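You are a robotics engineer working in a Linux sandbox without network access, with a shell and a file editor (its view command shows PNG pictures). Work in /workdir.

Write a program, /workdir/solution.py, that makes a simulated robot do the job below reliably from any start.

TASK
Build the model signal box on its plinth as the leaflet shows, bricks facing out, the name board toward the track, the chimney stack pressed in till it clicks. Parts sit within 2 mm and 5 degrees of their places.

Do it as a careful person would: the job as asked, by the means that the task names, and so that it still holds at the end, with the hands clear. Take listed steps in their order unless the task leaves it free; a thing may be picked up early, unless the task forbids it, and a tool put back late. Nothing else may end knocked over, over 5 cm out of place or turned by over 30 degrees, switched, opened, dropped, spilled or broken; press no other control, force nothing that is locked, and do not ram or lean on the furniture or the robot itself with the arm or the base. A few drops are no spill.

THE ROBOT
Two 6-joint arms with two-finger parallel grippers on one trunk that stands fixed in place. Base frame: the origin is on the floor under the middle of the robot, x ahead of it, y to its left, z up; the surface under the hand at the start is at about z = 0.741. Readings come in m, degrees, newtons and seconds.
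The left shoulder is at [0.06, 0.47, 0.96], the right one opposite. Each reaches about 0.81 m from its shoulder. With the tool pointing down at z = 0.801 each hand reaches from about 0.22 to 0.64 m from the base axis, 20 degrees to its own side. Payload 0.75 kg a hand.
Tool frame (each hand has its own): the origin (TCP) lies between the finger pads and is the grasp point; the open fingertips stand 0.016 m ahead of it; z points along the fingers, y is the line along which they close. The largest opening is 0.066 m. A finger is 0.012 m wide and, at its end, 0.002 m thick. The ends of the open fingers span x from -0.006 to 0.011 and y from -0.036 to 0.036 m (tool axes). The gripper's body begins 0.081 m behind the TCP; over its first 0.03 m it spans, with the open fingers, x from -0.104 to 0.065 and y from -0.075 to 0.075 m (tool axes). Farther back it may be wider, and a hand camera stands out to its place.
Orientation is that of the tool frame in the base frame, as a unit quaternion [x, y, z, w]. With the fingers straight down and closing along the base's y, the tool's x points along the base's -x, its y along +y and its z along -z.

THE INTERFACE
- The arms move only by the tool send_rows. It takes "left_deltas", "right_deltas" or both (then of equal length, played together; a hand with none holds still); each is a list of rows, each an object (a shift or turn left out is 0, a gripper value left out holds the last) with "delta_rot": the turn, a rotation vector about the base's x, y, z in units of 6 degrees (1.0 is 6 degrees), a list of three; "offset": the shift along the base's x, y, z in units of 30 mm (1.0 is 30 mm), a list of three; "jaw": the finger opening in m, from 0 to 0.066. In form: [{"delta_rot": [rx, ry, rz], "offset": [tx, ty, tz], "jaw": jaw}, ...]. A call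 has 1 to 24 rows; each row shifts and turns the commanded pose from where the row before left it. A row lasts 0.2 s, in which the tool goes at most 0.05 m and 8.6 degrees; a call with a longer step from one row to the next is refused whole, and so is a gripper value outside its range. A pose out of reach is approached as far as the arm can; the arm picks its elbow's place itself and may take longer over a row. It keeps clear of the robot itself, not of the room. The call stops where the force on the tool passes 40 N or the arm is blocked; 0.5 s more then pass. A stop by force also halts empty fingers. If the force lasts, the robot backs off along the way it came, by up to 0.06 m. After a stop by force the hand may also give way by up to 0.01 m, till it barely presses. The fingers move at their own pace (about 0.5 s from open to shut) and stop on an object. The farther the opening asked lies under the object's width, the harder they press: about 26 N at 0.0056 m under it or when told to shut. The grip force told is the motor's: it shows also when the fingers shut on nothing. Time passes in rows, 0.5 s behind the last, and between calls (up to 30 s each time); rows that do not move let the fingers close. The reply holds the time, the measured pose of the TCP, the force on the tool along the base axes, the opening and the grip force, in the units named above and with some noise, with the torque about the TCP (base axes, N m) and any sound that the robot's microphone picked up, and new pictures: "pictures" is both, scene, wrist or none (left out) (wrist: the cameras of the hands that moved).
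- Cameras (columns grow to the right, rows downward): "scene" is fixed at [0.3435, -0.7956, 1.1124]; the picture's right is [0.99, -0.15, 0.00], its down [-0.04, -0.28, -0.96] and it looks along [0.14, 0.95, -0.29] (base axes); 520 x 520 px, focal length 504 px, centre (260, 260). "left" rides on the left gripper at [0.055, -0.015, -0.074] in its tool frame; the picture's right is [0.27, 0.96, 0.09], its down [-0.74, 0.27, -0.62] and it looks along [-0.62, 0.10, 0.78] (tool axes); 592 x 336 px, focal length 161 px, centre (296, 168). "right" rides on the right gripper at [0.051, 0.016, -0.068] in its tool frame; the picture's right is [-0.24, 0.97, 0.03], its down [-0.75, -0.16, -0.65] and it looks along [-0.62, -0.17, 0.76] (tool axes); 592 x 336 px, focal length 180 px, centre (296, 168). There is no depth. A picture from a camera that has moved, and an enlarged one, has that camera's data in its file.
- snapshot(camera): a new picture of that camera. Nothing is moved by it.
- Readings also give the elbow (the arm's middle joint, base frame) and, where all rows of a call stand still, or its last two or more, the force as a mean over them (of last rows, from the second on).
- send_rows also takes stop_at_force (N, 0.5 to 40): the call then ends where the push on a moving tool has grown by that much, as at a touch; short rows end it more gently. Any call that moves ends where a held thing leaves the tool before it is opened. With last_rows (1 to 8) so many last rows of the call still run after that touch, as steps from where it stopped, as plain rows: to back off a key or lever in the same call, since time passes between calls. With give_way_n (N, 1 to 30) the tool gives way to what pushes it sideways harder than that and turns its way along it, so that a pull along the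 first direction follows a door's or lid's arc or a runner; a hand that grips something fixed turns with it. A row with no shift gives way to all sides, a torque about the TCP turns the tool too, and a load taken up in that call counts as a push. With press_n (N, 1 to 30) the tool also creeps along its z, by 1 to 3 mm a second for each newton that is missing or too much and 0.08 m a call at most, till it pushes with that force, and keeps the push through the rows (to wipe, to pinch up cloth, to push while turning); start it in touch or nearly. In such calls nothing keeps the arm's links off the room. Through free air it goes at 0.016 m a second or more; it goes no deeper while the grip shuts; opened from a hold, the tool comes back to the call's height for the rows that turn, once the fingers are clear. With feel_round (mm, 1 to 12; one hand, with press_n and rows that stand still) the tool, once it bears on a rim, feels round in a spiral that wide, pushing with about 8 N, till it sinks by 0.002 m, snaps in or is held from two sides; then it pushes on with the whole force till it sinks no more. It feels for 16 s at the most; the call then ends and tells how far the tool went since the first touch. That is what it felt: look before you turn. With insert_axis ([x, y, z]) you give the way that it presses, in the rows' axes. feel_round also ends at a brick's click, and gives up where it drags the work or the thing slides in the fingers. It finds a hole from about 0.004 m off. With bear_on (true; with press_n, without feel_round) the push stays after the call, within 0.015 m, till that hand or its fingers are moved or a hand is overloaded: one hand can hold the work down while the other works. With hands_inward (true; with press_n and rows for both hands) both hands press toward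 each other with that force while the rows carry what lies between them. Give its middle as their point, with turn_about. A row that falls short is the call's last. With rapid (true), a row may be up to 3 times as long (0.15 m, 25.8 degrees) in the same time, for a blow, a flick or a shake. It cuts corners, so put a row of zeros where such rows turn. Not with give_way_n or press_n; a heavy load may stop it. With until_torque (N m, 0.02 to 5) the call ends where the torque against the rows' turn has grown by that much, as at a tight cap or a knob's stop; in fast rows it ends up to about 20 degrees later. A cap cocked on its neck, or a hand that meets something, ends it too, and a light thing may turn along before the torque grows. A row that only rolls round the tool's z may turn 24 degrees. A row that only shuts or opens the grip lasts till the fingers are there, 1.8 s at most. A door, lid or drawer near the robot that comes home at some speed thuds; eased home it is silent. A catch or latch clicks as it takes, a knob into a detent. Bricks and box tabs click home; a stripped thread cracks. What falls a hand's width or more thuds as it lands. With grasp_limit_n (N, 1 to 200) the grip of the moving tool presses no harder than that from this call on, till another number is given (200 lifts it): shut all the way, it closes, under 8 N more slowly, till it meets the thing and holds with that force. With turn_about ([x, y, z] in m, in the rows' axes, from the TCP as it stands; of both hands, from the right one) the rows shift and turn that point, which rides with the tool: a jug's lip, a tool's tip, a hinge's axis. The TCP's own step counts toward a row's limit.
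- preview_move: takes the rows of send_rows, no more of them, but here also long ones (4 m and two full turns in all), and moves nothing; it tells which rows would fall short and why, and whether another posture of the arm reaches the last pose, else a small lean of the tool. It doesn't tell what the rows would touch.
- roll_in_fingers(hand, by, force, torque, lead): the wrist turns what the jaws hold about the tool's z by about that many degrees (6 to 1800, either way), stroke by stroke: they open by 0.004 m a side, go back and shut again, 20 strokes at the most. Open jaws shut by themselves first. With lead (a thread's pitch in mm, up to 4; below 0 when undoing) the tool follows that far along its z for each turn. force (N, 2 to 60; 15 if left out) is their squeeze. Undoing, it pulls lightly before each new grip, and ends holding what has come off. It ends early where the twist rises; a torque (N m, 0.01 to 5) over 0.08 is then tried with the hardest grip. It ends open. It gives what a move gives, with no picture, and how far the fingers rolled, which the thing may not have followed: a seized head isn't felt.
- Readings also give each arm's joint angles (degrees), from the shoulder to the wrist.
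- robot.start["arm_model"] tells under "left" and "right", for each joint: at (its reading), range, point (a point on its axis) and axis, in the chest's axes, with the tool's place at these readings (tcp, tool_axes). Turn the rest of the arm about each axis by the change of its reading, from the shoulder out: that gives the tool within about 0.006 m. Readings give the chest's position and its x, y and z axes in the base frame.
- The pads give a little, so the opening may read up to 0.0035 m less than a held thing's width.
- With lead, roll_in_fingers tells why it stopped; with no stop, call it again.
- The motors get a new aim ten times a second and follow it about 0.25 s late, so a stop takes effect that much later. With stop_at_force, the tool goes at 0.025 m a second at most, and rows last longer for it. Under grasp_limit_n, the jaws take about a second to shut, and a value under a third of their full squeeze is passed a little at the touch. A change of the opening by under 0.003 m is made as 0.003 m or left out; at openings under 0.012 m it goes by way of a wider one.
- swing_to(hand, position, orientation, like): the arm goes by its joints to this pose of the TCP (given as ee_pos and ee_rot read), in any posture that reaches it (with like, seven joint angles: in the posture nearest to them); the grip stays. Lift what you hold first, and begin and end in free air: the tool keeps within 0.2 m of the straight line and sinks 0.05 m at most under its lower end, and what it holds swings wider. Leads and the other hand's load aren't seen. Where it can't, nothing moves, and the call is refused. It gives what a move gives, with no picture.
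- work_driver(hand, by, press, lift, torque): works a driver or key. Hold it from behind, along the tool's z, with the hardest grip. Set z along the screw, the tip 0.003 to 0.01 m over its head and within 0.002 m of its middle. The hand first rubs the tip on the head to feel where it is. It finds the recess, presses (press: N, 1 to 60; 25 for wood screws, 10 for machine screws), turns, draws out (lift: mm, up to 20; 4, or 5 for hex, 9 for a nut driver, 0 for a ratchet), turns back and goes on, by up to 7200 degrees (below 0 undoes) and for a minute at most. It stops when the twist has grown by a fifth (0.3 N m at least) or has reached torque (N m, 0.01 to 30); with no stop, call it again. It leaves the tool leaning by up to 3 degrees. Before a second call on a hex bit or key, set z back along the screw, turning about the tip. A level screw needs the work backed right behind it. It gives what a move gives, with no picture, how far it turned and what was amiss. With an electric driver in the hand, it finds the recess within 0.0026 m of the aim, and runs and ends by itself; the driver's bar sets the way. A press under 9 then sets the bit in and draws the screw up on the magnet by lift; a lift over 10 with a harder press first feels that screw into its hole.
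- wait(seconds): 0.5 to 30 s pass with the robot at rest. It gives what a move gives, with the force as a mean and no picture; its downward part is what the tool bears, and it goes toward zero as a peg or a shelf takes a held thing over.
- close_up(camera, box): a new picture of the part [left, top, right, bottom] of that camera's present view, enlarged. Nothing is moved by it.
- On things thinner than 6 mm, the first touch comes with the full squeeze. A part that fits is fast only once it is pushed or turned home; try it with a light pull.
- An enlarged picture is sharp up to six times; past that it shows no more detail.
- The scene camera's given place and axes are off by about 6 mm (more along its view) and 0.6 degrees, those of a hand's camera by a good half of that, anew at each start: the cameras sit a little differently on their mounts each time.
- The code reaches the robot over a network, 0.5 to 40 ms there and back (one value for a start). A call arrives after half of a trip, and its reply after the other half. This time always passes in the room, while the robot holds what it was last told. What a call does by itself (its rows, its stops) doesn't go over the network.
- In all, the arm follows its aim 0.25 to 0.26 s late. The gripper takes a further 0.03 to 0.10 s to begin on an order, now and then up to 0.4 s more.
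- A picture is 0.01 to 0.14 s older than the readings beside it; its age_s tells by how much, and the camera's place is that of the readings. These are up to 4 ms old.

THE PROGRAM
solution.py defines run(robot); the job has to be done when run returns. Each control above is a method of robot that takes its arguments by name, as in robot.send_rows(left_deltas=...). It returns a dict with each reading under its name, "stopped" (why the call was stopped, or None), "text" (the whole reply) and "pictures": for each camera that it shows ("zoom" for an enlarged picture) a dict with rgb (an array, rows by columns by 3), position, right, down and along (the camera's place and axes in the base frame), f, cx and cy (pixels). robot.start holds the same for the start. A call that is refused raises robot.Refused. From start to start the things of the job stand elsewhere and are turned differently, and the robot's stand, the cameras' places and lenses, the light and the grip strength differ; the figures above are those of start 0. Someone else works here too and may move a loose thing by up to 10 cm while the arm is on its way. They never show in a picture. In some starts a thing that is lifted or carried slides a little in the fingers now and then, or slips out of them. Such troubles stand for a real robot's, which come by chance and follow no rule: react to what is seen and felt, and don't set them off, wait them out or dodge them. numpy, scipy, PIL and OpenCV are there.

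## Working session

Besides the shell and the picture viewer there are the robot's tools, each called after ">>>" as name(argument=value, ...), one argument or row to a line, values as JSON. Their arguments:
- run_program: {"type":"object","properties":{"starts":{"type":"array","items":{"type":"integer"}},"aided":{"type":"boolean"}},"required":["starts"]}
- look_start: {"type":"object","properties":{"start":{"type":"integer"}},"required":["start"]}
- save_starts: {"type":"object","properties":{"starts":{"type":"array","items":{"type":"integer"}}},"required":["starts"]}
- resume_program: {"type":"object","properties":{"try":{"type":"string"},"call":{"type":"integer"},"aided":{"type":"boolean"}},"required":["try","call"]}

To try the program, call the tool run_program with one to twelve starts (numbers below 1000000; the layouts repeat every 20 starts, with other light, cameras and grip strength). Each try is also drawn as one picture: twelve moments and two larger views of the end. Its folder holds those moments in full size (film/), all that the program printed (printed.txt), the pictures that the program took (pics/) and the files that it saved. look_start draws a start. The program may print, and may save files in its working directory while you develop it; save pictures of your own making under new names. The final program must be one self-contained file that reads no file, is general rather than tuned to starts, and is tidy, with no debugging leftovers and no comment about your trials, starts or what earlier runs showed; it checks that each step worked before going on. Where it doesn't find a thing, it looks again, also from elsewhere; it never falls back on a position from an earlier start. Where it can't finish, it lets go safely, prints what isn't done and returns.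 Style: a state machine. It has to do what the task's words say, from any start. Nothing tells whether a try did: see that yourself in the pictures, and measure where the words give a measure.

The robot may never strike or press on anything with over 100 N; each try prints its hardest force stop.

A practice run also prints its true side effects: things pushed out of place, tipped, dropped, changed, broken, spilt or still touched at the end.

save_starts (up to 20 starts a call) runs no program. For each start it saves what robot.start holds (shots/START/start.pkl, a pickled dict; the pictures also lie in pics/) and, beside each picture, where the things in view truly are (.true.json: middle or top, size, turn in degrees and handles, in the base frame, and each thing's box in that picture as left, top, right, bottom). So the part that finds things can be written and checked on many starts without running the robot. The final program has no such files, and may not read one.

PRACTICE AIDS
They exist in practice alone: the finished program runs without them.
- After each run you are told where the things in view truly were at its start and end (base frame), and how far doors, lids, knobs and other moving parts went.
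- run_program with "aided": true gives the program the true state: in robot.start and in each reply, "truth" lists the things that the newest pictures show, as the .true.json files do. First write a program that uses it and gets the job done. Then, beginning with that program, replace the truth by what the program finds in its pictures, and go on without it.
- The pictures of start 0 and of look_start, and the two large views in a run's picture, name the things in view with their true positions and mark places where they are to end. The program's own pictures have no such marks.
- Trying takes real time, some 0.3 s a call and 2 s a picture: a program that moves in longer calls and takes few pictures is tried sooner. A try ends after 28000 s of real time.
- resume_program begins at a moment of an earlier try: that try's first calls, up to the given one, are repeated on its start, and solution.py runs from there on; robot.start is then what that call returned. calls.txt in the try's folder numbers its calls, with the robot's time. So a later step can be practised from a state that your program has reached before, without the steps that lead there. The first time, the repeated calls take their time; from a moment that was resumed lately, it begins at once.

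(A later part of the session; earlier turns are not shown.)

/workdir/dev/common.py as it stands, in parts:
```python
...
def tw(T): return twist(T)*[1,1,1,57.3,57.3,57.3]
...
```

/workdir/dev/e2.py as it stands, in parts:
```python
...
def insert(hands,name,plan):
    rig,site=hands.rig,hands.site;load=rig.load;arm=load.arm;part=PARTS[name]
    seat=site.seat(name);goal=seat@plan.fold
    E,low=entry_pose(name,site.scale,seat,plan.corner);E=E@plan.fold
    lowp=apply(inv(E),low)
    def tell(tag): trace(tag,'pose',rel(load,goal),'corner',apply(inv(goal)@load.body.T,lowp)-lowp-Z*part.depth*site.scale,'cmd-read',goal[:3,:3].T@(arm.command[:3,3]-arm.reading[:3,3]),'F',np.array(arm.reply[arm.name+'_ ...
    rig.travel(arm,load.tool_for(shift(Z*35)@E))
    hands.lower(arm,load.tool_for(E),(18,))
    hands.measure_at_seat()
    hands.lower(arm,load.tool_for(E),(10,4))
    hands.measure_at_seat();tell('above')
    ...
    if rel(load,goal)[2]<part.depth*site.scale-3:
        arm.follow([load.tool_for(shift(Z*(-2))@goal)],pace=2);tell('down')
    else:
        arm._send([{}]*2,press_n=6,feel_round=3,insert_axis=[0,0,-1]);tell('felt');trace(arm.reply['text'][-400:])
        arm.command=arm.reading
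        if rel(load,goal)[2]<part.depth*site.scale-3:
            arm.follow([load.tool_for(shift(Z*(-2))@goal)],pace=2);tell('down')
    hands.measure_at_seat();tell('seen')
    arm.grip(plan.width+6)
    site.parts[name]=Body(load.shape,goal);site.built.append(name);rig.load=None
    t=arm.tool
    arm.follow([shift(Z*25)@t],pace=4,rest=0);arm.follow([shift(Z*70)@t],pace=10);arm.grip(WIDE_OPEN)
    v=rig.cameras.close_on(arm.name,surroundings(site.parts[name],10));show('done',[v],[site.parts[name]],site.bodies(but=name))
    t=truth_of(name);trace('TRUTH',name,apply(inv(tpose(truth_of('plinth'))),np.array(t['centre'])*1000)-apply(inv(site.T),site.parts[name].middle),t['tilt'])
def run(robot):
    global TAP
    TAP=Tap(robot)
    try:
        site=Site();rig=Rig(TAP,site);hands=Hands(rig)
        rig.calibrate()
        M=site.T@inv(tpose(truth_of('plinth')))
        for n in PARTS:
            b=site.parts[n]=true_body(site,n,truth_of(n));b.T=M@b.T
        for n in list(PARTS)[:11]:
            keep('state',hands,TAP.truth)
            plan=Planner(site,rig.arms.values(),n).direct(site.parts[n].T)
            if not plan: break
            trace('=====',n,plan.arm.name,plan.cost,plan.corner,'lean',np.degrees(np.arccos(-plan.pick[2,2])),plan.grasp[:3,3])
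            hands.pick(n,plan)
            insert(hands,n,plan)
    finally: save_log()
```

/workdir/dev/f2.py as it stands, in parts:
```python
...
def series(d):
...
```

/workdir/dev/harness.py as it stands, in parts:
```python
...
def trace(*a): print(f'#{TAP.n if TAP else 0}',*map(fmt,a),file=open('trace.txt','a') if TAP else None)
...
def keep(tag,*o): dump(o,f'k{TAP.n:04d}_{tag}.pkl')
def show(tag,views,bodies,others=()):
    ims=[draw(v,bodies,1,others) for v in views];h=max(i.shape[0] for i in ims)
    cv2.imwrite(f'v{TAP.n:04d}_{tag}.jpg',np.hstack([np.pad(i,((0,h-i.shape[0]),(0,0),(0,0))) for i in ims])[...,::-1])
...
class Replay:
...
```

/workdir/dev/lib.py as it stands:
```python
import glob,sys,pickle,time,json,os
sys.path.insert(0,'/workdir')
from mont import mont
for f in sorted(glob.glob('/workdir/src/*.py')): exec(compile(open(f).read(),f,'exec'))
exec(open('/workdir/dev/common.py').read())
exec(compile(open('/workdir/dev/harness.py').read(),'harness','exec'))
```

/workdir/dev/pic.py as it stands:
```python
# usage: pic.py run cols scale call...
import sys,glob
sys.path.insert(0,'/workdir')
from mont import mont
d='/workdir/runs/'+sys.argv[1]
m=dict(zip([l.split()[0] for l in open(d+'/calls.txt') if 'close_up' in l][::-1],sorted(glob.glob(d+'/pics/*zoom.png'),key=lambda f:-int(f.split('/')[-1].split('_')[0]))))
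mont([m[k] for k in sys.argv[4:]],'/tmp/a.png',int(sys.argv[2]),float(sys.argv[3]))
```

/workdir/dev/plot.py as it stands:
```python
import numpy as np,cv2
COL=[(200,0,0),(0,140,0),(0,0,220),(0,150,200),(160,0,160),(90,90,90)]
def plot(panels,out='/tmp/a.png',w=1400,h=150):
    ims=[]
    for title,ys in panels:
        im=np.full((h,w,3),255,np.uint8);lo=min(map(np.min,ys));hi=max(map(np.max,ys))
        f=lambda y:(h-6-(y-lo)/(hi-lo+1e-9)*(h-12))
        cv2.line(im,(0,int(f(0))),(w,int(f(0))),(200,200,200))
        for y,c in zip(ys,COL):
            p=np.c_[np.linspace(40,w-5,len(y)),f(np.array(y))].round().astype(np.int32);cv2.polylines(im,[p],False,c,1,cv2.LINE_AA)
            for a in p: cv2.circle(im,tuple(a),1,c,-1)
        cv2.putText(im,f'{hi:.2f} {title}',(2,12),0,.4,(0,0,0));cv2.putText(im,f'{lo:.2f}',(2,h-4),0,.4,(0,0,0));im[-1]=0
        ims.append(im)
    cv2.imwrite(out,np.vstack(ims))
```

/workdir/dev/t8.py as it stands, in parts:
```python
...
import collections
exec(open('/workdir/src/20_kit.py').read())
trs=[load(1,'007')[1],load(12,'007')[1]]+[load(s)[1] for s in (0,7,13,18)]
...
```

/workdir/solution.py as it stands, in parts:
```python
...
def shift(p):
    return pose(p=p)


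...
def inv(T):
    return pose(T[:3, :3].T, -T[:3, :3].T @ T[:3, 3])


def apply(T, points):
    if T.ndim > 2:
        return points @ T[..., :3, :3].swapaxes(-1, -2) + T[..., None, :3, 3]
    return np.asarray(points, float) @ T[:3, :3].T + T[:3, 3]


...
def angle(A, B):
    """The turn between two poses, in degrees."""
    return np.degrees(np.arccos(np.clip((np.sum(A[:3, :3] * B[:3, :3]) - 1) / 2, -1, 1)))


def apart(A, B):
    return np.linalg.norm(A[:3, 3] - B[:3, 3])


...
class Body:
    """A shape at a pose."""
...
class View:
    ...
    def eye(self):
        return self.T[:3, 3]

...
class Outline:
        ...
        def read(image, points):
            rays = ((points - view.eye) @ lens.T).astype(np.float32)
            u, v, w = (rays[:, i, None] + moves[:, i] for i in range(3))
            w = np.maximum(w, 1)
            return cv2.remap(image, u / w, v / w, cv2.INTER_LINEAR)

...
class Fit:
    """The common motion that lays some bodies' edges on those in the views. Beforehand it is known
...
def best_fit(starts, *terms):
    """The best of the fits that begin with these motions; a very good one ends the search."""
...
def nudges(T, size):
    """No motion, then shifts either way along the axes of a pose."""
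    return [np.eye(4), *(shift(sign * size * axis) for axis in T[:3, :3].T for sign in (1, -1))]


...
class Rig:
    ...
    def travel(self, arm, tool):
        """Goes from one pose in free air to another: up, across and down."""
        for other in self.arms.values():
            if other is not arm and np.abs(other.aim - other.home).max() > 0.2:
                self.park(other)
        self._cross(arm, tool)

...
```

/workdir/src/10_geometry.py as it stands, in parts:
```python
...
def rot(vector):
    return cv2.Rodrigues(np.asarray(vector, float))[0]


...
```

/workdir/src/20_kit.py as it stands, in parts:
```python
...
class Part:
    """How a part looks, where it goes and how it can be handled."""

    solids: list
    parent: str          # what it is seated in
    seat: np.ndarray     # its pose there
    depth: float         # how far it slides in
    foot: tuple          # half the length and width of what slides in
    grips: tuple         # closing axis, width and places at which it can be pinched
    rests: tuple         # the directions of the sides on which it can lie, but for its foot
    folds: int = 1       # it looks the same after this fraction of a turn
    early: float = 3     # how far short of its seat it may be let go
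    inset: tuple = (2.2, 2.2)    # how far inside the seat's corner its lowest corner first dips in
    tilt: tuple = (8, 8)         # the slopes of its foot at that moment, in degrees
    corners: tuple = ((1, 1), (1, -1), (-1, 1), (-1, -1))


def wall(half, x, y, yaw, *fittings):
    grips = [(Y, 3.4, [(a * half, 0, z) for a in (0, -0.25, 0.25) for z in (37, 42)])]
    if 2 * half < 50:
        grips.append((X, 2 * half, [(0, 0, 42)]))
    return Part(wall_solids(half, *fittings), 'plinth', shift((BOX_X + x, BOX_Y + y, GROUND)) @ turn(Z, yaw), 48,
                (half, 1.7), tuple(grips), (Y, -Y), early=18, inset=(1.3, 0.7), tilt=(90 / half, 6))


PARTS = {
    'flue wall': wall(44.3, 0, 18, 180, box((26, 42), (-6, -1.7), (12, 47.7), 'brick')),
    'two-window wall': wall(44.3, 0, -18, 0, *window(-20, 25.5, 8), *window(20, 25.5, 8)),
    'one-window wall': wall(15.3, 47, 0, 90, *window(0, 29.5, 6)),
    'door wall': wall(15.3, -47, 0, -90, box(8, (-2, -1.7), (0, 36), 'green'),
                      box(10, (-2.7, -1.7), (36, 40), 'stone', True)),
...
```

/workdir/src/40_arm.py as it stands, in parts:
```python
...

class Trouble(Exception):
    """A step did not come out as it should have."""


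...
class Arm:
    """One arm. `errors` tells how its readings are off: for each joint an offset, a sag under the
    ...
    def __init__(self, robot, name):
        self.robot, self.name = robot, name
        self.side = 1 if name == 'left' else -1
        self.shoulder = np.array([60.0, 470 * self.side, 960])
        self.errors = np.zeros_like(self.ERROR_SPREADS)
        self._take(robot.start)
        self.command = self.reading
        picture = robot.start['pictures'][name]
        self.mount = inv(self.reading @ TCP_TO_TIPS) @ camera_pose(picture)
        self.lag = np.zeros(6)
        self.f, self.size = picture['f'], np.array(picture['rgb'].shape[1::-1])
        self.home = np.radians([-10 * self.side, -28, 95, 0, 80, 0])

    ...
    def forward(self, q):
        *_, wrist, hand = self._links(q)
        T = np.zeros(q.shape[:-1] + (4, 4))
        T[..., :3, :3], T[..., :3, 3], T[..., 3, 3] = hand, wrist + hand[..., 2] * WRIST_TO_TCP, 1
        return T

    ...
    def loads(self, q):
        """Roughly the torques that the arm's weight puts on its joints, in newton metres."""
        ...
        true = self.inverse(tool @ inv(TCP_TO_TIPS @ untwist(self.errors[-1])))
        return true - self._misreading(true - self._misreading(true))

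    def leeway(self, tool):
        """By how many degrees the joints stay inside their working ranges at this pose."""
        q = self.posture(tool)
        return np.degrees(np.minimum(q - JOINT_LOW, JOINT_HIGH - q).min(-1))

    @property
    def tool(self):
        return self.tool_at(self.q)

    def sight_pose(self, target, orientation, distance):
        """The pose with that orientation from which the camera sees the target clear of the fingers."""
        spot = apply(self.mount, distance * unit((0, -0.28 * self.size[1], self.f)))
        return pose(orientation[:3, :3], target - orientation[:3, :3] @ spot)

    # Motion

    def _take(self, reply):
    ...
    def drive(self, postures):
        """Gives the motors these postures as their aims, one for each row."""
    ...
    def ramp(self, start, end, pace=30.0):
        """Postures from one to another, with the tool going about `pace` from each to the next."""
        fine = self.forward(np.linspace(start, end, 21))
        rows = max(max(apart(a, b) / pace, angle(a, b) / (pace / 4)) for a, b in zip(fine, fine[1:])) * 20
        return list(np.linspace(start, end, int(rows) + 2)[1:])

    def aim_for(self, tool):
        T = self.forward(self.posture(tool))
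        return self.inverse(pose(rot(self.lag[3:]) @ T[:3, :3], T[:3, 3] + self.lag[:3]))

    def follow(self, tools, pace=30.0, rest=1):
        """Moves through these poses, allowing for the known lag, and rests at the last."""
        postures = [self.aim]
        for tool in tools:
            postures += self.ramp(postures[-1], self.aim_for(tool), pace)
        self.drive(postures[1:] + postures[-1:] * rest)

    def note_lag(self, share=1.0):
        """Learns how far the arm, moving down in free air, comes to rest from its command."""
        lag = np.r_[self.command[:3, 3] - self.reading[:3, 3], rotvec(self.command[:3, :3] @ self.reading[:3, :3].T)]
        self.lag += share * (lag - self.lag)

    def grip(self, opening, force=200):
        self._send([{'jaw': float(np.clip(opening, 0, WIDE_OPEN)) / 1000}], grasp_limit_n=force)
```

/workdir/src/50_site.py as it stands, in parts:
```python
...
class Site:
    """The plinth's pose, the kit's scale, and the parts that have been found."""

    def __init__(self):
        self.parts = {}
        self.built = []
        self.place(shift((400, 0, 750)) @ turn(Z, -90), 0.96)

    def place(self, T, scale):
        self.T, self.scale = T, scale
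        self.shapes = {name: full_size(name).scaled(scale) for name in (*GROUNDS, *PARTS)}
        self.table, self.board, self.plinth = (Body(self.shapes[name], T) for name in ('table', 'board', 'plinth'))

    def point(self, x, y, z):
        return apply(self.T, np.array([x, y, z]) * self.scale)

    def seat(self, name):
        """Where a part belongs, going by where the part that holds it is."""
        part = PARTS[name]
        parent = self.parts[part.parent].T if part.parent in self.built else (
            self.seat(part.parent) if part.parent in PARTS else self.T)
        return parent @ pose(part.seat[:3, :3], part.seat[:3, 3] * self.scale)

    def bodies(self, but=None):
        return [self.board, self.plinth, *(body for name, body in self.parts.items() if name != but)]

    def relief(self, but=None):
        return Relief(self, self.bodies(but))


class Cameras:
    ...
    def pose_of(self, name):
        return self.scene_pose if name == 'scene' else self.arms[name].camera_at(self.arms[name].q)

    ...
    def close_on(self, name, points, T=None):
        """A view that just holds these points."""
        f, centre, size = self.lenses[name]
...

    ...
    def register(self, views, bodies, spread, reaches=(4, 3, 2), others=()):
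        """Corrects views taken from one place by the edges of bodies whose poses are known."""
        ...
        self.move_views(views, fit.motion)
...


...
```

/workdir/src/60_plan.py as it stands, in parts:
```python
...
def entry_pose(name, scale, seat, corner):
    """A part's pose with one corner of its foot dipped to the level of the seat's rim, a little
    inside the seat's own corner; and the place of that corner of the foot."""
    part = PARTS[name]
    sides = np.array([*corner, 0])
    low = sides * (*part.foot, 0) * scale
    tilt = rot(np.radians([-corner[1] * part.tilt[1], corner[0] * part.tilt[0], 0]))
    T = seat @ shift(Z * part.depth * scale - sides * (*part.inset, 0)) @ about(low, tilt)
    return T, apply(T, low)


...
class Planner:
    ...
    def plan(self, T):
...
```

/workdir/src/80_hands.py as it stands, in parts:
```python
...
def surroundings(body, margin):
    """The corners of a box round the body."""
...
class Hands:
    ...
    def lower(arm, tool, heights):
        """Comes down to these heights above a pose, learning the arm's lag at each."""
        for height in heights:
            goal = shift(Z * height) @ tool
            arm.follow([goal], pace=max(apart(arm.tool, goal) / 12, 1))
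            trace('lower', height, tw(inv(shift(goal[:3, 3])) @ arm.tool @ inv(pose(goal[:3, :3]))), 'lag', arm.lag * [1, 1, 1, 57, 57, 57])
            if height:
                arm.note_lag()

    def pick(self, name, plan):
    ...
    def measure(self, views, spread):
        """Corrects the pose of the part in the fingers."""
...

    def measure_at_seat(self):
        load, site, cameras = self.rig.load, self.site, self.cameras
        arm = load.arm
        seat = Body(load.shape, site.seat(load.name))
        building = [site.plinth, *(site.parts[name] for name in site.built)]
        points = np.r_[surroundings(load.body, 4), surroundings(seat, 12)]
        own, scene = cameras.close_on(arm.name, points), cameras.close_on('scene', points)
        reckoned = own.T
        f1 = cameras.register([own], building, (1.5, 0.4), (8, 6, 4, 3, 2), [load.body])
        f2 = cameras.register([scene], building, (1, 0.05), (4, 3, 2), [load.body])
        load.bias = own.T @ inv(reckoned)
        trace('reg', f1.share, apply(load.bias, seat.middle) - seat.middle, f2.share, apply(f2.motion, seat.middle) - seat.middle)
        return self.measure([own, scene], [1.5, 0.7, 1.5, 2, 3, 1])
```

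View /tmp/a.png

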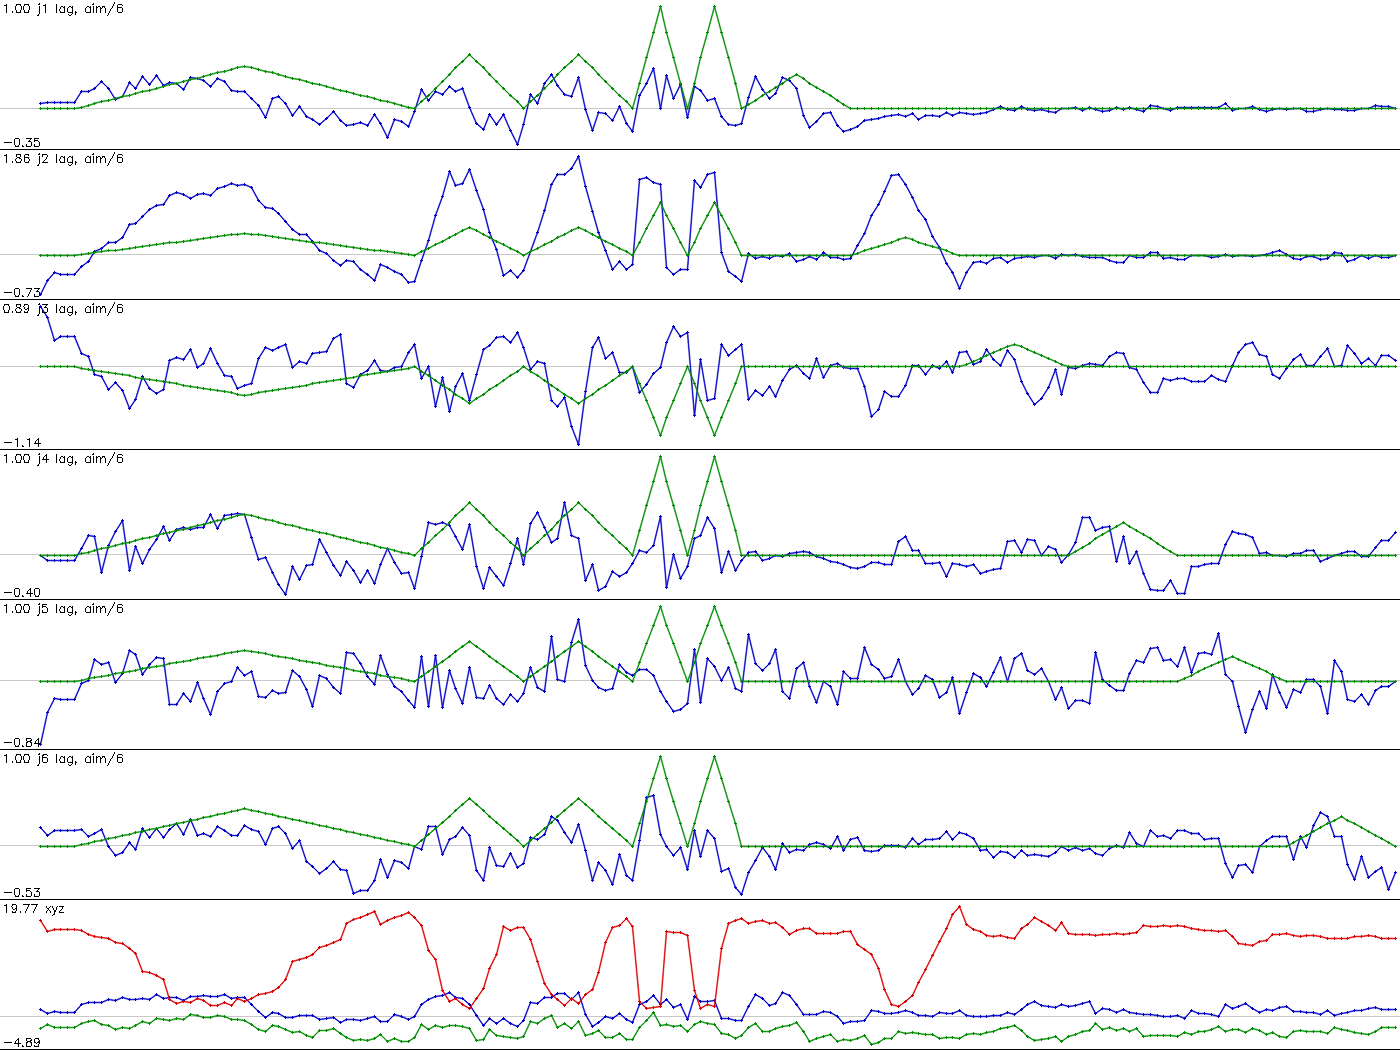

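```bash
cd /workdir/dev && cat > f6.py <<'E'
from f2 import *
from plot import plot
from scipy.optimize import least_squares
d='014_start13';S=series(d);r=Replay(d);A=Arm(r,'left');R={l[0]:l[3] for l in r.log}
O=[o for o in S if o['arm']=='left'][4:]
q=np.degrees([o['q'] for o in O]);a=np.degrees([o['aim'] for o in O]);F=np.array([R[o['n']]['left_ft_force']+R[o['n']]['left_ft_torque'] for o in O])
qj=np.array([R[o['n']]['left_joint angles'] for o in O])[:,[0,1,3,4,5,6]]*[-1,1,1,-1,1,-1]
print('joint reading - inverse',(qj-q).mean(0),(qj-q).std(0))
def pred(x): return np.clip(q[:-1],a[1:]-x[:6]-abs(x[6:]),a[1:]-x[:6]+abs(x[6:]))
f=least_squares(lambda x:(pred(x)-q[1:]).ravel(),np.r_[(a-q).mean(0),np.ones(6)*.2]);print(f.x);E=pred(f.x)-q[1:];print('rms',E.std(0));print(np.corrcoef(E.T))
Rz=rot(Z*O[0]['q'][0]);J=O[0]['J']
C=np.c_[np.radians(E)@J[:,:3]@Rz*1000,E@J[:,3:]@Rz];print('radial,tang,z',C.std(0),'autocorr',[np.corrcoef(C[1:,j],C[:-1,j])[0,1].round(2) for j in range(6)])
e=np.array([o['e'] for o in O]);e=np.c_[e[:,:3]@Rz,e[:,3:]@Rz];F=np.c_[F[:,:3]@Rz,F[:,3:]@Rz]
plot([(n,[e[:,j]-e[:,j].mean(),(F[:,j]-F[:,j].mean())/F[:,j].std()*e[:,j].std()]) for j,n in enumerate('radial tang z roll pitch yaw'.split())],h=130);print(F.std(0))
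E
python f6.py
```

```text
joint reading - inverse [-0.01  0.01 -0.03  0.05  0.05  0.02] [0.03 0.05 0.09 0.06 0.09 0.06]
[-0.38 -0.79 -0.27  1.07 -0.3  -0.71  0.15  0.91  0.3   0.21  0.14  0.2 ]
rms [0.07 0.09 0.19 0.11 0.21 0.12]
[[ 1.    0.02  0.04 -0.4  -0.02  0.48]
 [ 0.02  1.   -0.69 -0.06  0.54  0.05]
 [ 0.04 -0.69  1.   -0.01 -0.74  0.08]
 [-0.4  -0.06 -0.01  1.   -0.04 -0.32]
 [-0.02  0.54 -0.74 -0.04  1.   -0.1 ]
 [ 0.48  0.05  0.08 -0.32 -0.1   1.  ]]
radial,tang,z [0.54 0.68 0.76 0.11 0.16 0.1 ] autocorr [np.float64(0.17), np.float64(0.31), np.float64(0.22), np.float64(0.04), np.float64(0.1), np.float64(0.08)]
[12.89  0.73  1.94  0.1   0.21  0.05]
```

View /tmp/a.png

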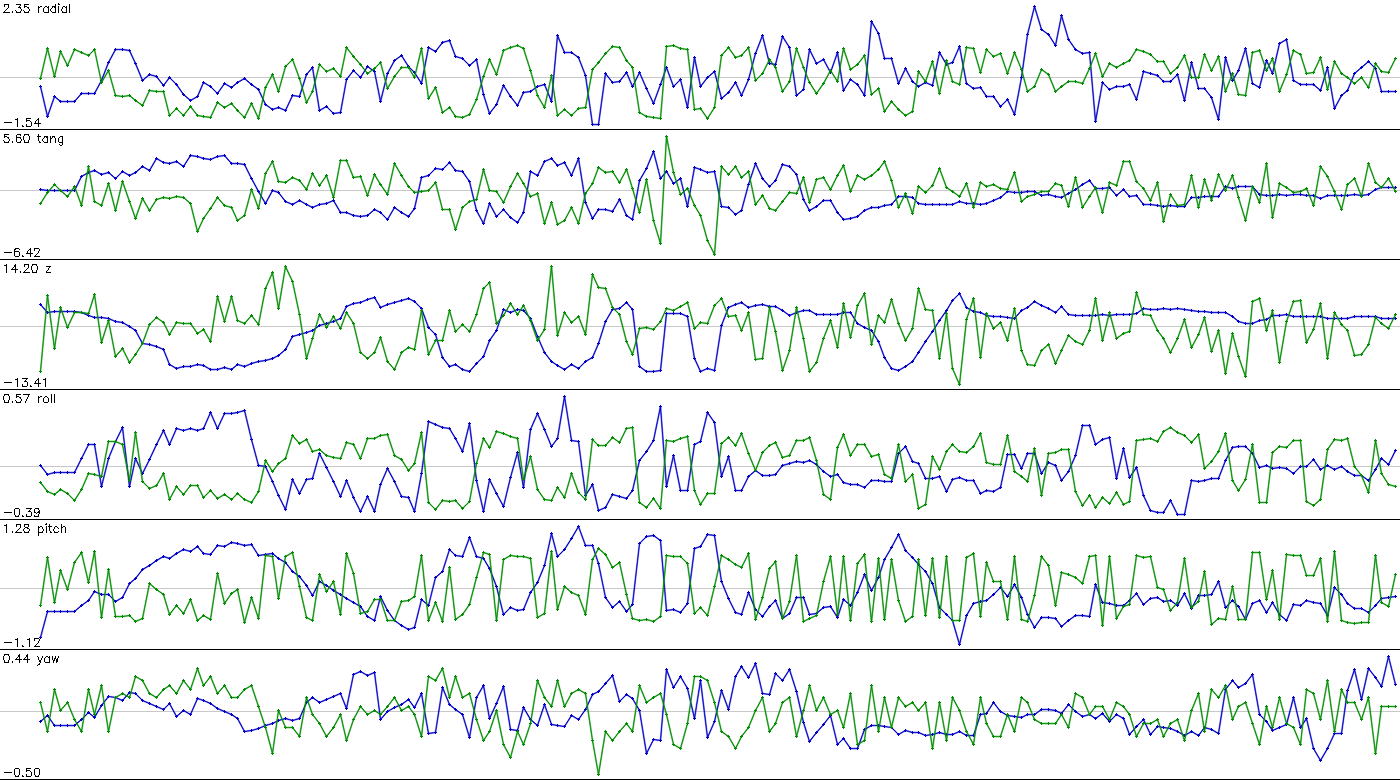

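```bash
cd /workdir
python - <<'E'
p='src/40_arm.py';s=open(p).read()
a=s.index("    def aim_for(");b=s.index("    def grip(")
s=s[:a]+'''    def follow(self, tools, pace=30.0, rest=1, learn=0.0):
        """Moves through these poses and rests at the last. The aims lead the joints by their sag and
        friction; in free air, a share of the error that is left is learnt for the next move."""
        q, aims = self.q, [self.aim]
        for goal in map(self.posture, tools):
            lead = self.lag + PLAY * np.clip((goal - q) / SMALLEST_STEP, -1, 1)
            first, last = (posture + lead - SAG * self.loads(posture) for posture in (q, goal))
            aims += self.ramp(aims[-1], first) + self.ramp(first, last, pace)
            q = goal
        self.drive(aims[1:] + aims[-1:] * rest)
        self.lag = np.clip(self.lag + learn * (q - self.q), -0.03, 0.03)

'''+s[b:]
s=s.replace("        self.command = self.reading\n        picture","        self.command = self.forward(self.q - SAG * self.loads(self.q))\n        picture")
s=s.replace('''

class Trouble''','''SAG = np.radians([0, 0.17, 0.08, 0.8, 0.2, 0])             # of each joint, for a newton metre of load
PLAY = np.radians([0.15, 0.85, 0.3, 0.2, 0.15, 0.2])       # by how much friction holds a joint back
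SMALLEST_STEP = np.radians([0.03, 0.04, 0.06, 0.08, 0.08, 0.15])


class Trouble''',1)
open(p,'w').write(s)

p='src/50_site.py';s=open(p).read()
s=s.replace('''    """The plinth's pose, the kit's scale, and the parts that have been found."""''','''    """The board's pose, the kit's scale, the plinth, and the parts that have been found."""''')
s=s.replace('''    def point(self, x, y, z):
        return apply(self.T, np.array([x, y, z]) * self.scale)
''','''    @property
    def building(self):
        return [self.plinth, *(self.parts[name] for name in self.built)]
''')
s=s.replace("if part.parent in PARTS else self.T)","if part.parent in PARTS else self.plinth.T)")
open(p,'w').write(s)

p='src/20_kit.py';s=open(p).read()
s=s.replace("    corners: tuple = ((1, 1)","    skew: float = 0              # and by how many degrees its far end is turned away from that corner's side\n    corners: tuple = ((1, 1)")
s=s.replace("inset=(1.3, 0.7), tilt=(90 / half, 6))","inset=(1.3, 1.2), tilt=(90 / half, 6), skew=16 / half)")
open(p,'w').write(s)
p='src/60_plan.py';s=open(p).read()
s=s.replace("corner[0] * part.tilt[0], 0]))","corner[0] * part.tilt[0], 0]))\n    tilt = rot(Z * (np.radians(part.skew * corner[0] * corner[1]) - np.arctan2(tilt[1, 0], tilt[0, 0]))) @ tilt")
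open(p,'w').write(s)

p='src/80_hands.py';s=open(p).read()
s=s.replace("pace=max(apart(arm.tool, goal) / 12, 1))","pace=max(apart(arm.tool, goal) / 6, 1.5), learn=0.5 if height else 0)")
s=s.replace("""            if height:
                arm.note_lag()
""","")
s=s[:s.index("    def measure_at_seat")]+'''    def measure_at_seat(self):
        """Finds anew where the building stands and how the held part lies against it."""
        load, site, cameras = self.rig.load, self.site, self.cameras
        arm, reckoned = load.arm, cameras.pose_of(load.arm.name)
        seat = Body(load.shape, site.seat(load.name))
        points = np.r_[surroundings(load.body, 4), surroundings(seat, 25 - seat.shape.radius / 3)]
        own, scene = cameras.close_on(arm.name, points, load.bias @ reckoned), cameras.close_on('scene', points)
        slid = best_fit(nudges(seat.T, 2.5)[:5], [own, scene], site.building, [load.body], seat.T,
                        [3, 3, 0.01, 0.01, 0.01, 2], (12, 8, 5, 3))
        for body in site.building:
            body.T = slid.motion @ body.T
        f1 = cameras.register([own], site.building, (1.5, 0.4), (8, 5, 3, 2), [load.body])
        f2 = cameras.register([scene], site.building, (1, 0.05), (4, 3, 2), [load.body])
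        load.bias = own.T @ inv(reckoned)
        trace('slid', slid.share, slid.x[[0, 1, 5]] * [1, 1, 57], 'reg', f1.share, apply(load.bias, seat.middle) - seat.middle, f2.share, apply(f2.motion, seat.middle) - seat.middle)
        if (parent := PARTS[load.name].parent) in PARTS:
            holder = site.parts[parent]
            fit = Fit([own, scene], [holder], [*site.bodies(but=parent), load.body], holder.T, [0.7, 0.7, 0.1, 0.1, 0.1, 0.7])
            holder.T = fit.motion @ holder.T
            trace('parent', fit.share, tw(inv(site.seat(parent)) @ holder.T))
        return self.measure([own, scene], [1.5, 0.7, 1.5, 2, 3, 1])


class Insertion:
    """Feeds the held part into its seat: tilted, one corner first, and only then upright."""

    def __init__(self, hands, fold, corner):
        self.hands, self.site, self.load = hands, hands.site, hands.rig.load
        self.name, self.arm, self.part = self.load.name, self.load.arm, PARTS[self.load.name]
        self.fold, self.corner = fold, corner
        self.rim = self.part.depth * self.site.scale
        self.foot = np.array([(x, y, 0) for x in (corner[0], -corner[0]) for y in (corner[1], -corner[1])]) \\
            * (*self.part.foot, 0) * self.site.scale
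        self.entry = entry_pose(self.name, self.site.scale, np.eye(4), corner)[0]

    @property
    def now(self):
        """The part's pose in the seat's axes, as are all poses here."""
        return inv(self.site.seat(self.name)) @ self.load.body.T @ inv(self.fold)

    @property
    def depths(self):
        """How far each corner of the foot is under the rim."""
        return self.rim - apply(self.now, self.foot)[:, 2]

    def tool_for(self, T):
        return self.load.tool_for(self.site.seat(self.name) @ T @ self.fold)

    def go(self, *poses, pace=1.0, learn=0.0):
        self.arm.follow([self.tool_for(T) for T in poses], pace, learn=learn)
        self.tell('go', poses[-1])

    def tell(self, tag, T=None):
        trace('  ', tag, tw(self.now), 'low', (apply(self.now, self.foot[0]) - self.foot[0])[:2], 'depths', self.depths,
              *(() if T is None else ('err', self.now[:3, 3] - T[:3, 3])), 'Fz', self.arm.reply[self.arm.name + '_ft_force'][2])

    def look(self):
        self.hands.measure_at_seat()
        self.tell('SEEN')

    def hover(self):
        self.hands.rig.travel(self.arm, self.tool_for(shift(Z * 35) @ self.entry))
        self.go(shift(Z * 20) @ self.entry, pace=3, learn=0.7)

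    def enter(self):
        """One try at getting the whole foot under the rim."""
        self.go(shift(Z * 12) @ self.entry, pace=2, learn=0.4)
        self.look()
        for height in (8, 5.5, 3.5, 2):
            self.go(shift(Z * height) @ self.entry, learn=0.3)
        span = np.ptp(apply(self.entry, self.foot)[:, 2])
        self.go(shift(-Z * (span + 1.5)) @ self.entry)
        toward = np.array([*self.corner, 0]) * (*self.part.inset, 0)
        for beyond in (0, 1.2, 2.4):
            if self.depths.min() > 0.8:
                break
            here = self.now
            self.go(shift(-Z * 2) @ here, shift(toward + beyond * np.sign(toward) - Z * (span + 3)) @ self.entry, pace=0.5)
        self.look()
        return self.depths.min() > 0.5

    def withdraw(self):
        here = self.now
        self.go(shift(Z * 10) @ here, shift(Z * 20) @ self.entry, pace=2)

    def sink(self, shortfall):
        """Rights the part and lowers it; tells whether it got deep enough to be let go."""
        for _ in range(8):
            height = self.now[2, 3]
            upright = angle(self.now, np.eye(4)) < 2
            self.go(shift(Z * max(height - (10 if upright else 4), shortfall - 1)), pace=1.5)
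            self.look()
            if self.now[2, 3] < shortfall + 1 and angle(self.now, np.eye(4)) < 2.5:
                return True
        return False
'''
open(p,'w').write(s)
p='dev/e2.py';s=open(p).read()
a=s.index("    seat=site.seat(name)");b=s.index("    arm.grip(plan.width+6)")
s=s[:a]+'''    ins=Insertion(hands,plan.fold,plan.corner);ins.hover()
    for k in range(4):
        if ins.enter(): break
        trace('ENTER FAILED');ins.withdraw()
    else: raise Trouble('no entry')
    if not ins.sink(max(part.early-3,1.5)): raise Trouble('no sink')
    goal=site.seat(name)@plan.fold
'''+s[b:]
s=s.replace("apply(inv(site.T),site.parts[name].middle)","apply(inv(site.plinth.T),site.parts[name].middle)").replace("    finally:","    except Trouble as e: print(e)\n    finally:")
open(p,'w').write(s)
E
cat src/*.py dev/common.py dev/harness.py dev/e2.py > solution.py; python -c "import solution"
```

```text
(no output)
```

>>> run_program(
  starts=[13,19],
  aided=true,
)

```text
start 13: the program ran to its end; ended at 696 s after 359 calls; force stops 1, the hardest at 40 N; side effects: sb door is still touched; picture: runs/015_start13/film.png
truly, at the start (base frame, m): two-window wall middle [0.486, 0.281, 0.765], turned -85.0 degrees; flue wall middle [0.418, 0.274, 0.765], turned -85.0 degrees; door wall middle [0.34, 0.305, 0.765], turned -85.0 degrees; one-window wall middle [0.333, 0.247, 0.765], turned -80.0 degrees; socketed floor middle [0.539, 0.019, 0.75], turned -45.0 degrees; lever frame middle [0.538, -0.065, 0.759], turned -112.0 degrees; model stove middle [0.298, -0.106, 0.751], turned 168.0 degrees; model desk middle [0.293, -0.013, 0.744], turned -54.0 degrees; glazed cabin middle [0.526, 0.165, 0.766], turned -140.0 degrees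; slate roof middle [0.452, -0.138, 0.758], turned 11.0 degrees; green stair unit middle [0.54, -0.218, 0.77], turned -11.0 degrees; brick chimney stack middle [0.53, 0.296, 0.749], turned -88.0 degrees; signal box plinth middle [0.396, 0.047, 0.772], turned -85.0 degrees; blue plug middle [0.467, 0.473, 0.738], turned 95.0 degrees; signal box kit board middle [0.437, 0.051, 0.741], turned -85.0 degrees; red plug middle [0.543, 0.48, 0.738], turned 95.0 degrees
truly, at the end (base frame, m): two-window wall middle [0.444, 0.115, 0.779], turned 10.0 degrees; flue wall middle [0.438, 0.152, 0.779], turned -170.0 degrees; door wall middle [0.396, 0.125, 0.785], turned -78.0 degrees; one-window wall middle [0.486, 0.141, 0.779], turned 100.0 degrees; socketed floor middle [0.593, 0.051, 0.742], turned -84.0 degrees; lever frame middle [0.538, -0.065, 0.759], turned -112.0 degrees; model stove middle [0.298, -0.106, 0.751], turned 168.0 degrees; model desk middle [0.293, -0.013, 0.744], turned -55.0 degrees; glazed cabin middle [0.533, 0.217, 0.767], turned -172.0 degrees; slate roof middle [0.451, -0.137, 0.758], turned 11.0 degrees; green stair unit middle [0.54, -0.217, 0.77], turned -10.0 degrees; brick chimney stack middle [0.528, 0.296, 0.749], turned -88.0 degrees; signal box plinth middle [0.464, 0.125, 0.772], turned 10.0 degrees; signal box kit board middle [0.436, 0.051, 0.741], turned -84.0 degrees; blue plug middle [0.467, 0.473, 0.738], turned 95.0 degrees; signal box leaflet middle [0.756, 0.027, 0.869], turned -92.0 degrees
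the left arm stopped: stopped in row 11 (left hand): the force on the tool passed its limit at 40 N (the readings are from after the stop); the commanded pose is now the measured one

start 19: the program ran to its end; ended at 849 s after 414 calls; force stops 0; side effects: sb stairs is still touched; picture: runs/015_start19/film.png
truly, at the start (base frame, m): two-window wall middle [0.508, 0.188, 0.781], turned -82.0 degrees; flue wall middle [0.424, 0.208, 0.781], turned -90.0 degrees; door wall middle [0.351, 0.245, 0.781], turned -90.0 degrees; one-window wall middle [0.366, 0.162, 0.781], turned -88.0 degrees; socketed floor middle [0.549, 0.169, 0.767], turned -81.0 degrees; lever frame middle [0.397, -0.273, 0.775], turned -143.0 degrees; model stove middle [0.369, -0.186, 0.778], turned 107.0 degrees; model desk middle [0.268, -0.344, 0.761], turned 41.0 degrees; glazed cabin middle [0.505, -0.134, 0.782], turned -56.0 degrees; slate roof middle [0.423, -0.182, 0.774], turned -115.0 degrees; green stair unit middle [0.471, -0.267, 0.786], turned 150.0 degrees; brick chimney stack middle [0.608, -0.194, 0.755], turned -96.0 degrees; signal box plinth middle [0.383, -0.011, 0.788], turned -90.0 degrees; signal box kit board middle [0.423, -0.01, 0.758], turned -90.0 degrees
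truly, at the end (base frame, m): two-window wall middle [0.382, 0.027, 0.794], turned -89.0 degrees; flue wall middle [0.419, 0.028, 0.794], turned 91.0 degrees; door wall middle [0.399, 0.072, 0.794], turned -179.0 degrees; one-window wall middle [0.401, -0.017, 0.794], turned 1.0 degrees; socketed floor middle [0.4, 0.028, 0.819], turned -89.0 degrees; lever frame middle [0.397, -0.272, 0.775], turned -143.0 degrees; model stove middle [0.37, -0.186, 0.778], turned 107.0 degrees; model desk middle [0.268, -0.344, 0.761], turned 41.0 degrees; glazed cabin middle [0.505, -0.134, 0.782], turned -56.0 degrees; slate roof middle [0.423, -0.182, 0.774], turned -115.0 degrees; green stair unit middle [0.406, -0.046, 0.867], turned -72.0 degrees; brick chimney stack middle [0.608, -0.194, 0.755], turned -96.0 degrees; signal box plinth middle [0.389, 0.007, 0.788], turned -89.0 degrees; signal box kit board middle [0.423, -0.01, 0.758], turned -90.0 degrees; signal box leaflet middle [0.762, -0.048, 0.876], turned -87.0 degrees
no entry
```

```bash
cd /workdir && grep -v -e sight runs/015_start19/trace.txt | sed -n '4,50p' | cut -c1-170
```

```text
#91 ===== flue wall left 0.63 (1, 1) lean 7.50 [-0.78 0.00 28.42]
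#95 refine flue wall 0.57 41.63 [0.48 -1.27 0.08 -0.34 1.07 -0.04]
#97 lower 28 [0.80 -0.80 -0.84 0.20 0.02 0.31] lag [0.00 -0.00 0.00 -0.05 -0.14 0.20]
#98 refine flue wall 0.66 87.37 [-0.51 -0.18 -0.12 0.17 1.19 -0.11]
#100 lower 16 [-0.11 -0.95 -1.38 -0.06 -0.24 0.03] lag [0.00 -0.00 0.00 -0.11 0.08 0.33]
#101 lower 6 [-0.18 -0.33 0.27 -0.01 -0.30 -0.19] lag [0.00 -0.00 0.00 -0.21 0.24 0.38]
#102 lower 0 [-0.78 0.80 -1.79 0.15 0.34 -0.01] lag [0.00 -0.00 0.00 -0.21 0.24 0.38]
#103 closed 2.20 3.16 24.00
#105 lifted 2.20
#106 measure 0.95 39.86 [1.03 1.84 -0.81 0.38 0.15 -0.28] doubt 0.61
#106 grip vs plan [-0.25 -0.01 -2.34 0.19 0.16 -0.16]
#109    go [0.46 -2.32 66.04 -5.61 2.04 0.32] low [0.42 -2.17] depths [-19.82 -20.12 -22.77 -23.08] err [1.71 -0.87 -0.18] Fz 4.30
#110    go [-0.37 -1.35 58.06 -6.01 2.00 0.44] low [-0.41 -1.12] depths [-11.86 -12.19 -14.76 -15.09] err [0.89 0.10 -0.15] Fz 4.50
#112 slid 0.73 [-0.03 0.26 0.02] reg 0.98 [0.79 0.02 -0.41] 0.76 [0.08 0.26 -0.09]
#112 measure 0.90 106.82 [-0.20 0.07 -0.44 0.05 -0.61 0.02] doubt 0.17
#112    SEEN [0.15 -2.21 58.04 -6.24 1.26 0.43] low [0.12 -1.95] depths [-12.37 -12.71 -14.20 -14.54] Fz 4.50
#113    go [-2.70 -0.94 55.07 -5.96 2.14 0.21] low [-2.73 -0.88] depths [-8.77 -9.10 -11.86 -12.18] err [-1.44 0.51 0.86] Fz 0.60
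#114    go [0.20 -1.23 49.23 -5.94 2.01 0.57] low [0.15 -0.91] depths [-3.02 -3.35 -5.94 -6.26] err [1.46 0.22 -2.48] Fz 0.20
#115    go [0.53 -1.36 49.04 -5.94 1.84 0.66] low [0.48 -0.97] depths [-2.95 -3.27 -5.63 -5.95] err [1.78 0.09 -0.67] Fz 0.10
#116    go [-1.65 -1.25 48.50 -5.87 2.08 0.41] low [-1.69 -1.04] depths [-2.24 -2.56 -5.26 -5.58] err [-0.39 0.20 0.29] Fz -0.10
#117    go [-3.06 -1.25 43.36 -6.11 2.18 0.23] low [-3.10 -1.18] depths [2.97 2.63 -0.17 -0.51] err [-1.80 0.20 1.89] Fz 4.80
#118    go [-2.84 -1.34 43.13 -6.40 2.52 0.54] low [-2.90 -1.06] depths [3.47 3.12 -0.19 -0.54] err [-2.88 -1.09 3.16] Fz -1.90
#119    go [0.87 -0.02 41.73 -6.18 2.12 0.36] low [0.83 0.15] depths [4.56 4.22 1.50 1.16] err [-0.37 -0.97 1.76] Fz -1.90
#121 slid 0.83 [0.33 0.12 0.15] reg 0.97 [0.65 0.21 -0.52] 0.77 [0.07 0.31 -0.12]
#121 measure 0.88 109.30 [0.07 0.00 0.04 0.25 0.15 0.21] doubt 0.16
#121    SEEN [0.60 -0.15 41.60 -6.40 2.33 0.09] low [0.56 -0.19] depths [4.84 4.49 1.50 1.15] Fz -1.90
#122    go [0.39 -0.36 37.36 0.37 0.11 0.06] low [0.39 -0.31] depths [7.30 7.32 7.13 7.15] err [0.39 -0.36 -0.23] Fz -1.30
#124 slid 0.86 [0.24 -0.04 -0.03] reg 0.98 [0.71 0.04 -0.51] 0.78 [0.02 0.04 -0.08]
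#124 measure 0.89 102.53 [-0.02 -0.00 0.06 -0.33 -0.16 -0.20] doubt 0.15
#124    SEEN [0.09 -0.21 37.34 0.71 -0.01 0.15] low [0.09 -0.10] depths [7.22 7.26 7.24 7.28] Fz -1.30
#125    go [-0.58 -0.30 28.04 0.05 0.02 -0.13] low [-0.57 -0.40] depths [16.56 16.56 16.53 16.53] err [-0.58 -0.30 0.71] Fz 3.40
#127 slid 0.83 [-0.36 0.02 0.01] reg 0.97 [0.61 0.23 -0.36] 0.79 [0.05 0.26 -0.07]
#127 measure 0.88 93.67 [-0.02 0.02 0.06 -0.01 0.02 0.01] doubt 0.16
#127    SEEN [-0.04 -0.21 28.11 0.11 -0.04 -0.07] low [-0.04 -0.26] depths [16.45 16.45 16.51 16.52] Fz 3.40
#128    go [-0.25 -0.27 18.88 -0.05 -0.18 -0.19] low [-0.24 -0.41] depths [25.58 25.58 25.84 25.84] err [-0.25 -0.27 0.77] Fz 3.70
#130 slid 0.84 [-0.48 -0.34 -0.17] reg 0.96 [0.52 0.28 -0.56] 0.78 [0.03 0.13 -0.07]
#130 measure 0.86 84.10 [-0.05 -0.00 -0.16 0.11 -0.22 -0.12] doubt 0.17
#130    SEEN [0.44 0.12 18.85 -0.12 -0.32 0.13] low [0.44 0.22] depths [25.52 25.51 25.97 25.97] Fz 3.70
#131    go [-0.13 -0.14 14.94 -0.03 -0.08 0.02] low [-0.13 -0.13] depths [29.59 29.59 29.71 29.71] err [-0.13 -0.14 0.94] Fz 4.20
#133 slid 0.81 [-0.26 0.04 -0.02] reg 0.94 [0.67 0.27 -0.58] 0.78 [0.03 0.06 0.06]
#133 measure 0.84 77.49 [0.03 -0.01 0.21 -0.01 0.11 -0.04] doubt 0.18
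#133    SEEN [0.02 -0.33 14.69 -0.04 -0.04 -0.00] low [0.02 -0.34] depths [29.87 29.87 29.93 29.92] Fz 4.20
#138 TRUTH flue wall [-0.56 0.21 -0.16] 0
#138 ===== two-window wall left 0.63 (1, -1) lean 7.50 [0.78 0.00 28.42]
#141 refine two-window wall 0.84 81.01 [1.11 0.09 0.13 0.15 0.42 -0.06]
#143 lower 28 [0.36 -2.23 1.66 -0.06 -0.31 -0.33] lag [-0.00 -0.00 -0.00 0.16 0.21 -0.19]
#144 refine two-window wall 0.85 137.32 [0.13 -0.22 0.47 -1.32 -0.57 0.03]
```

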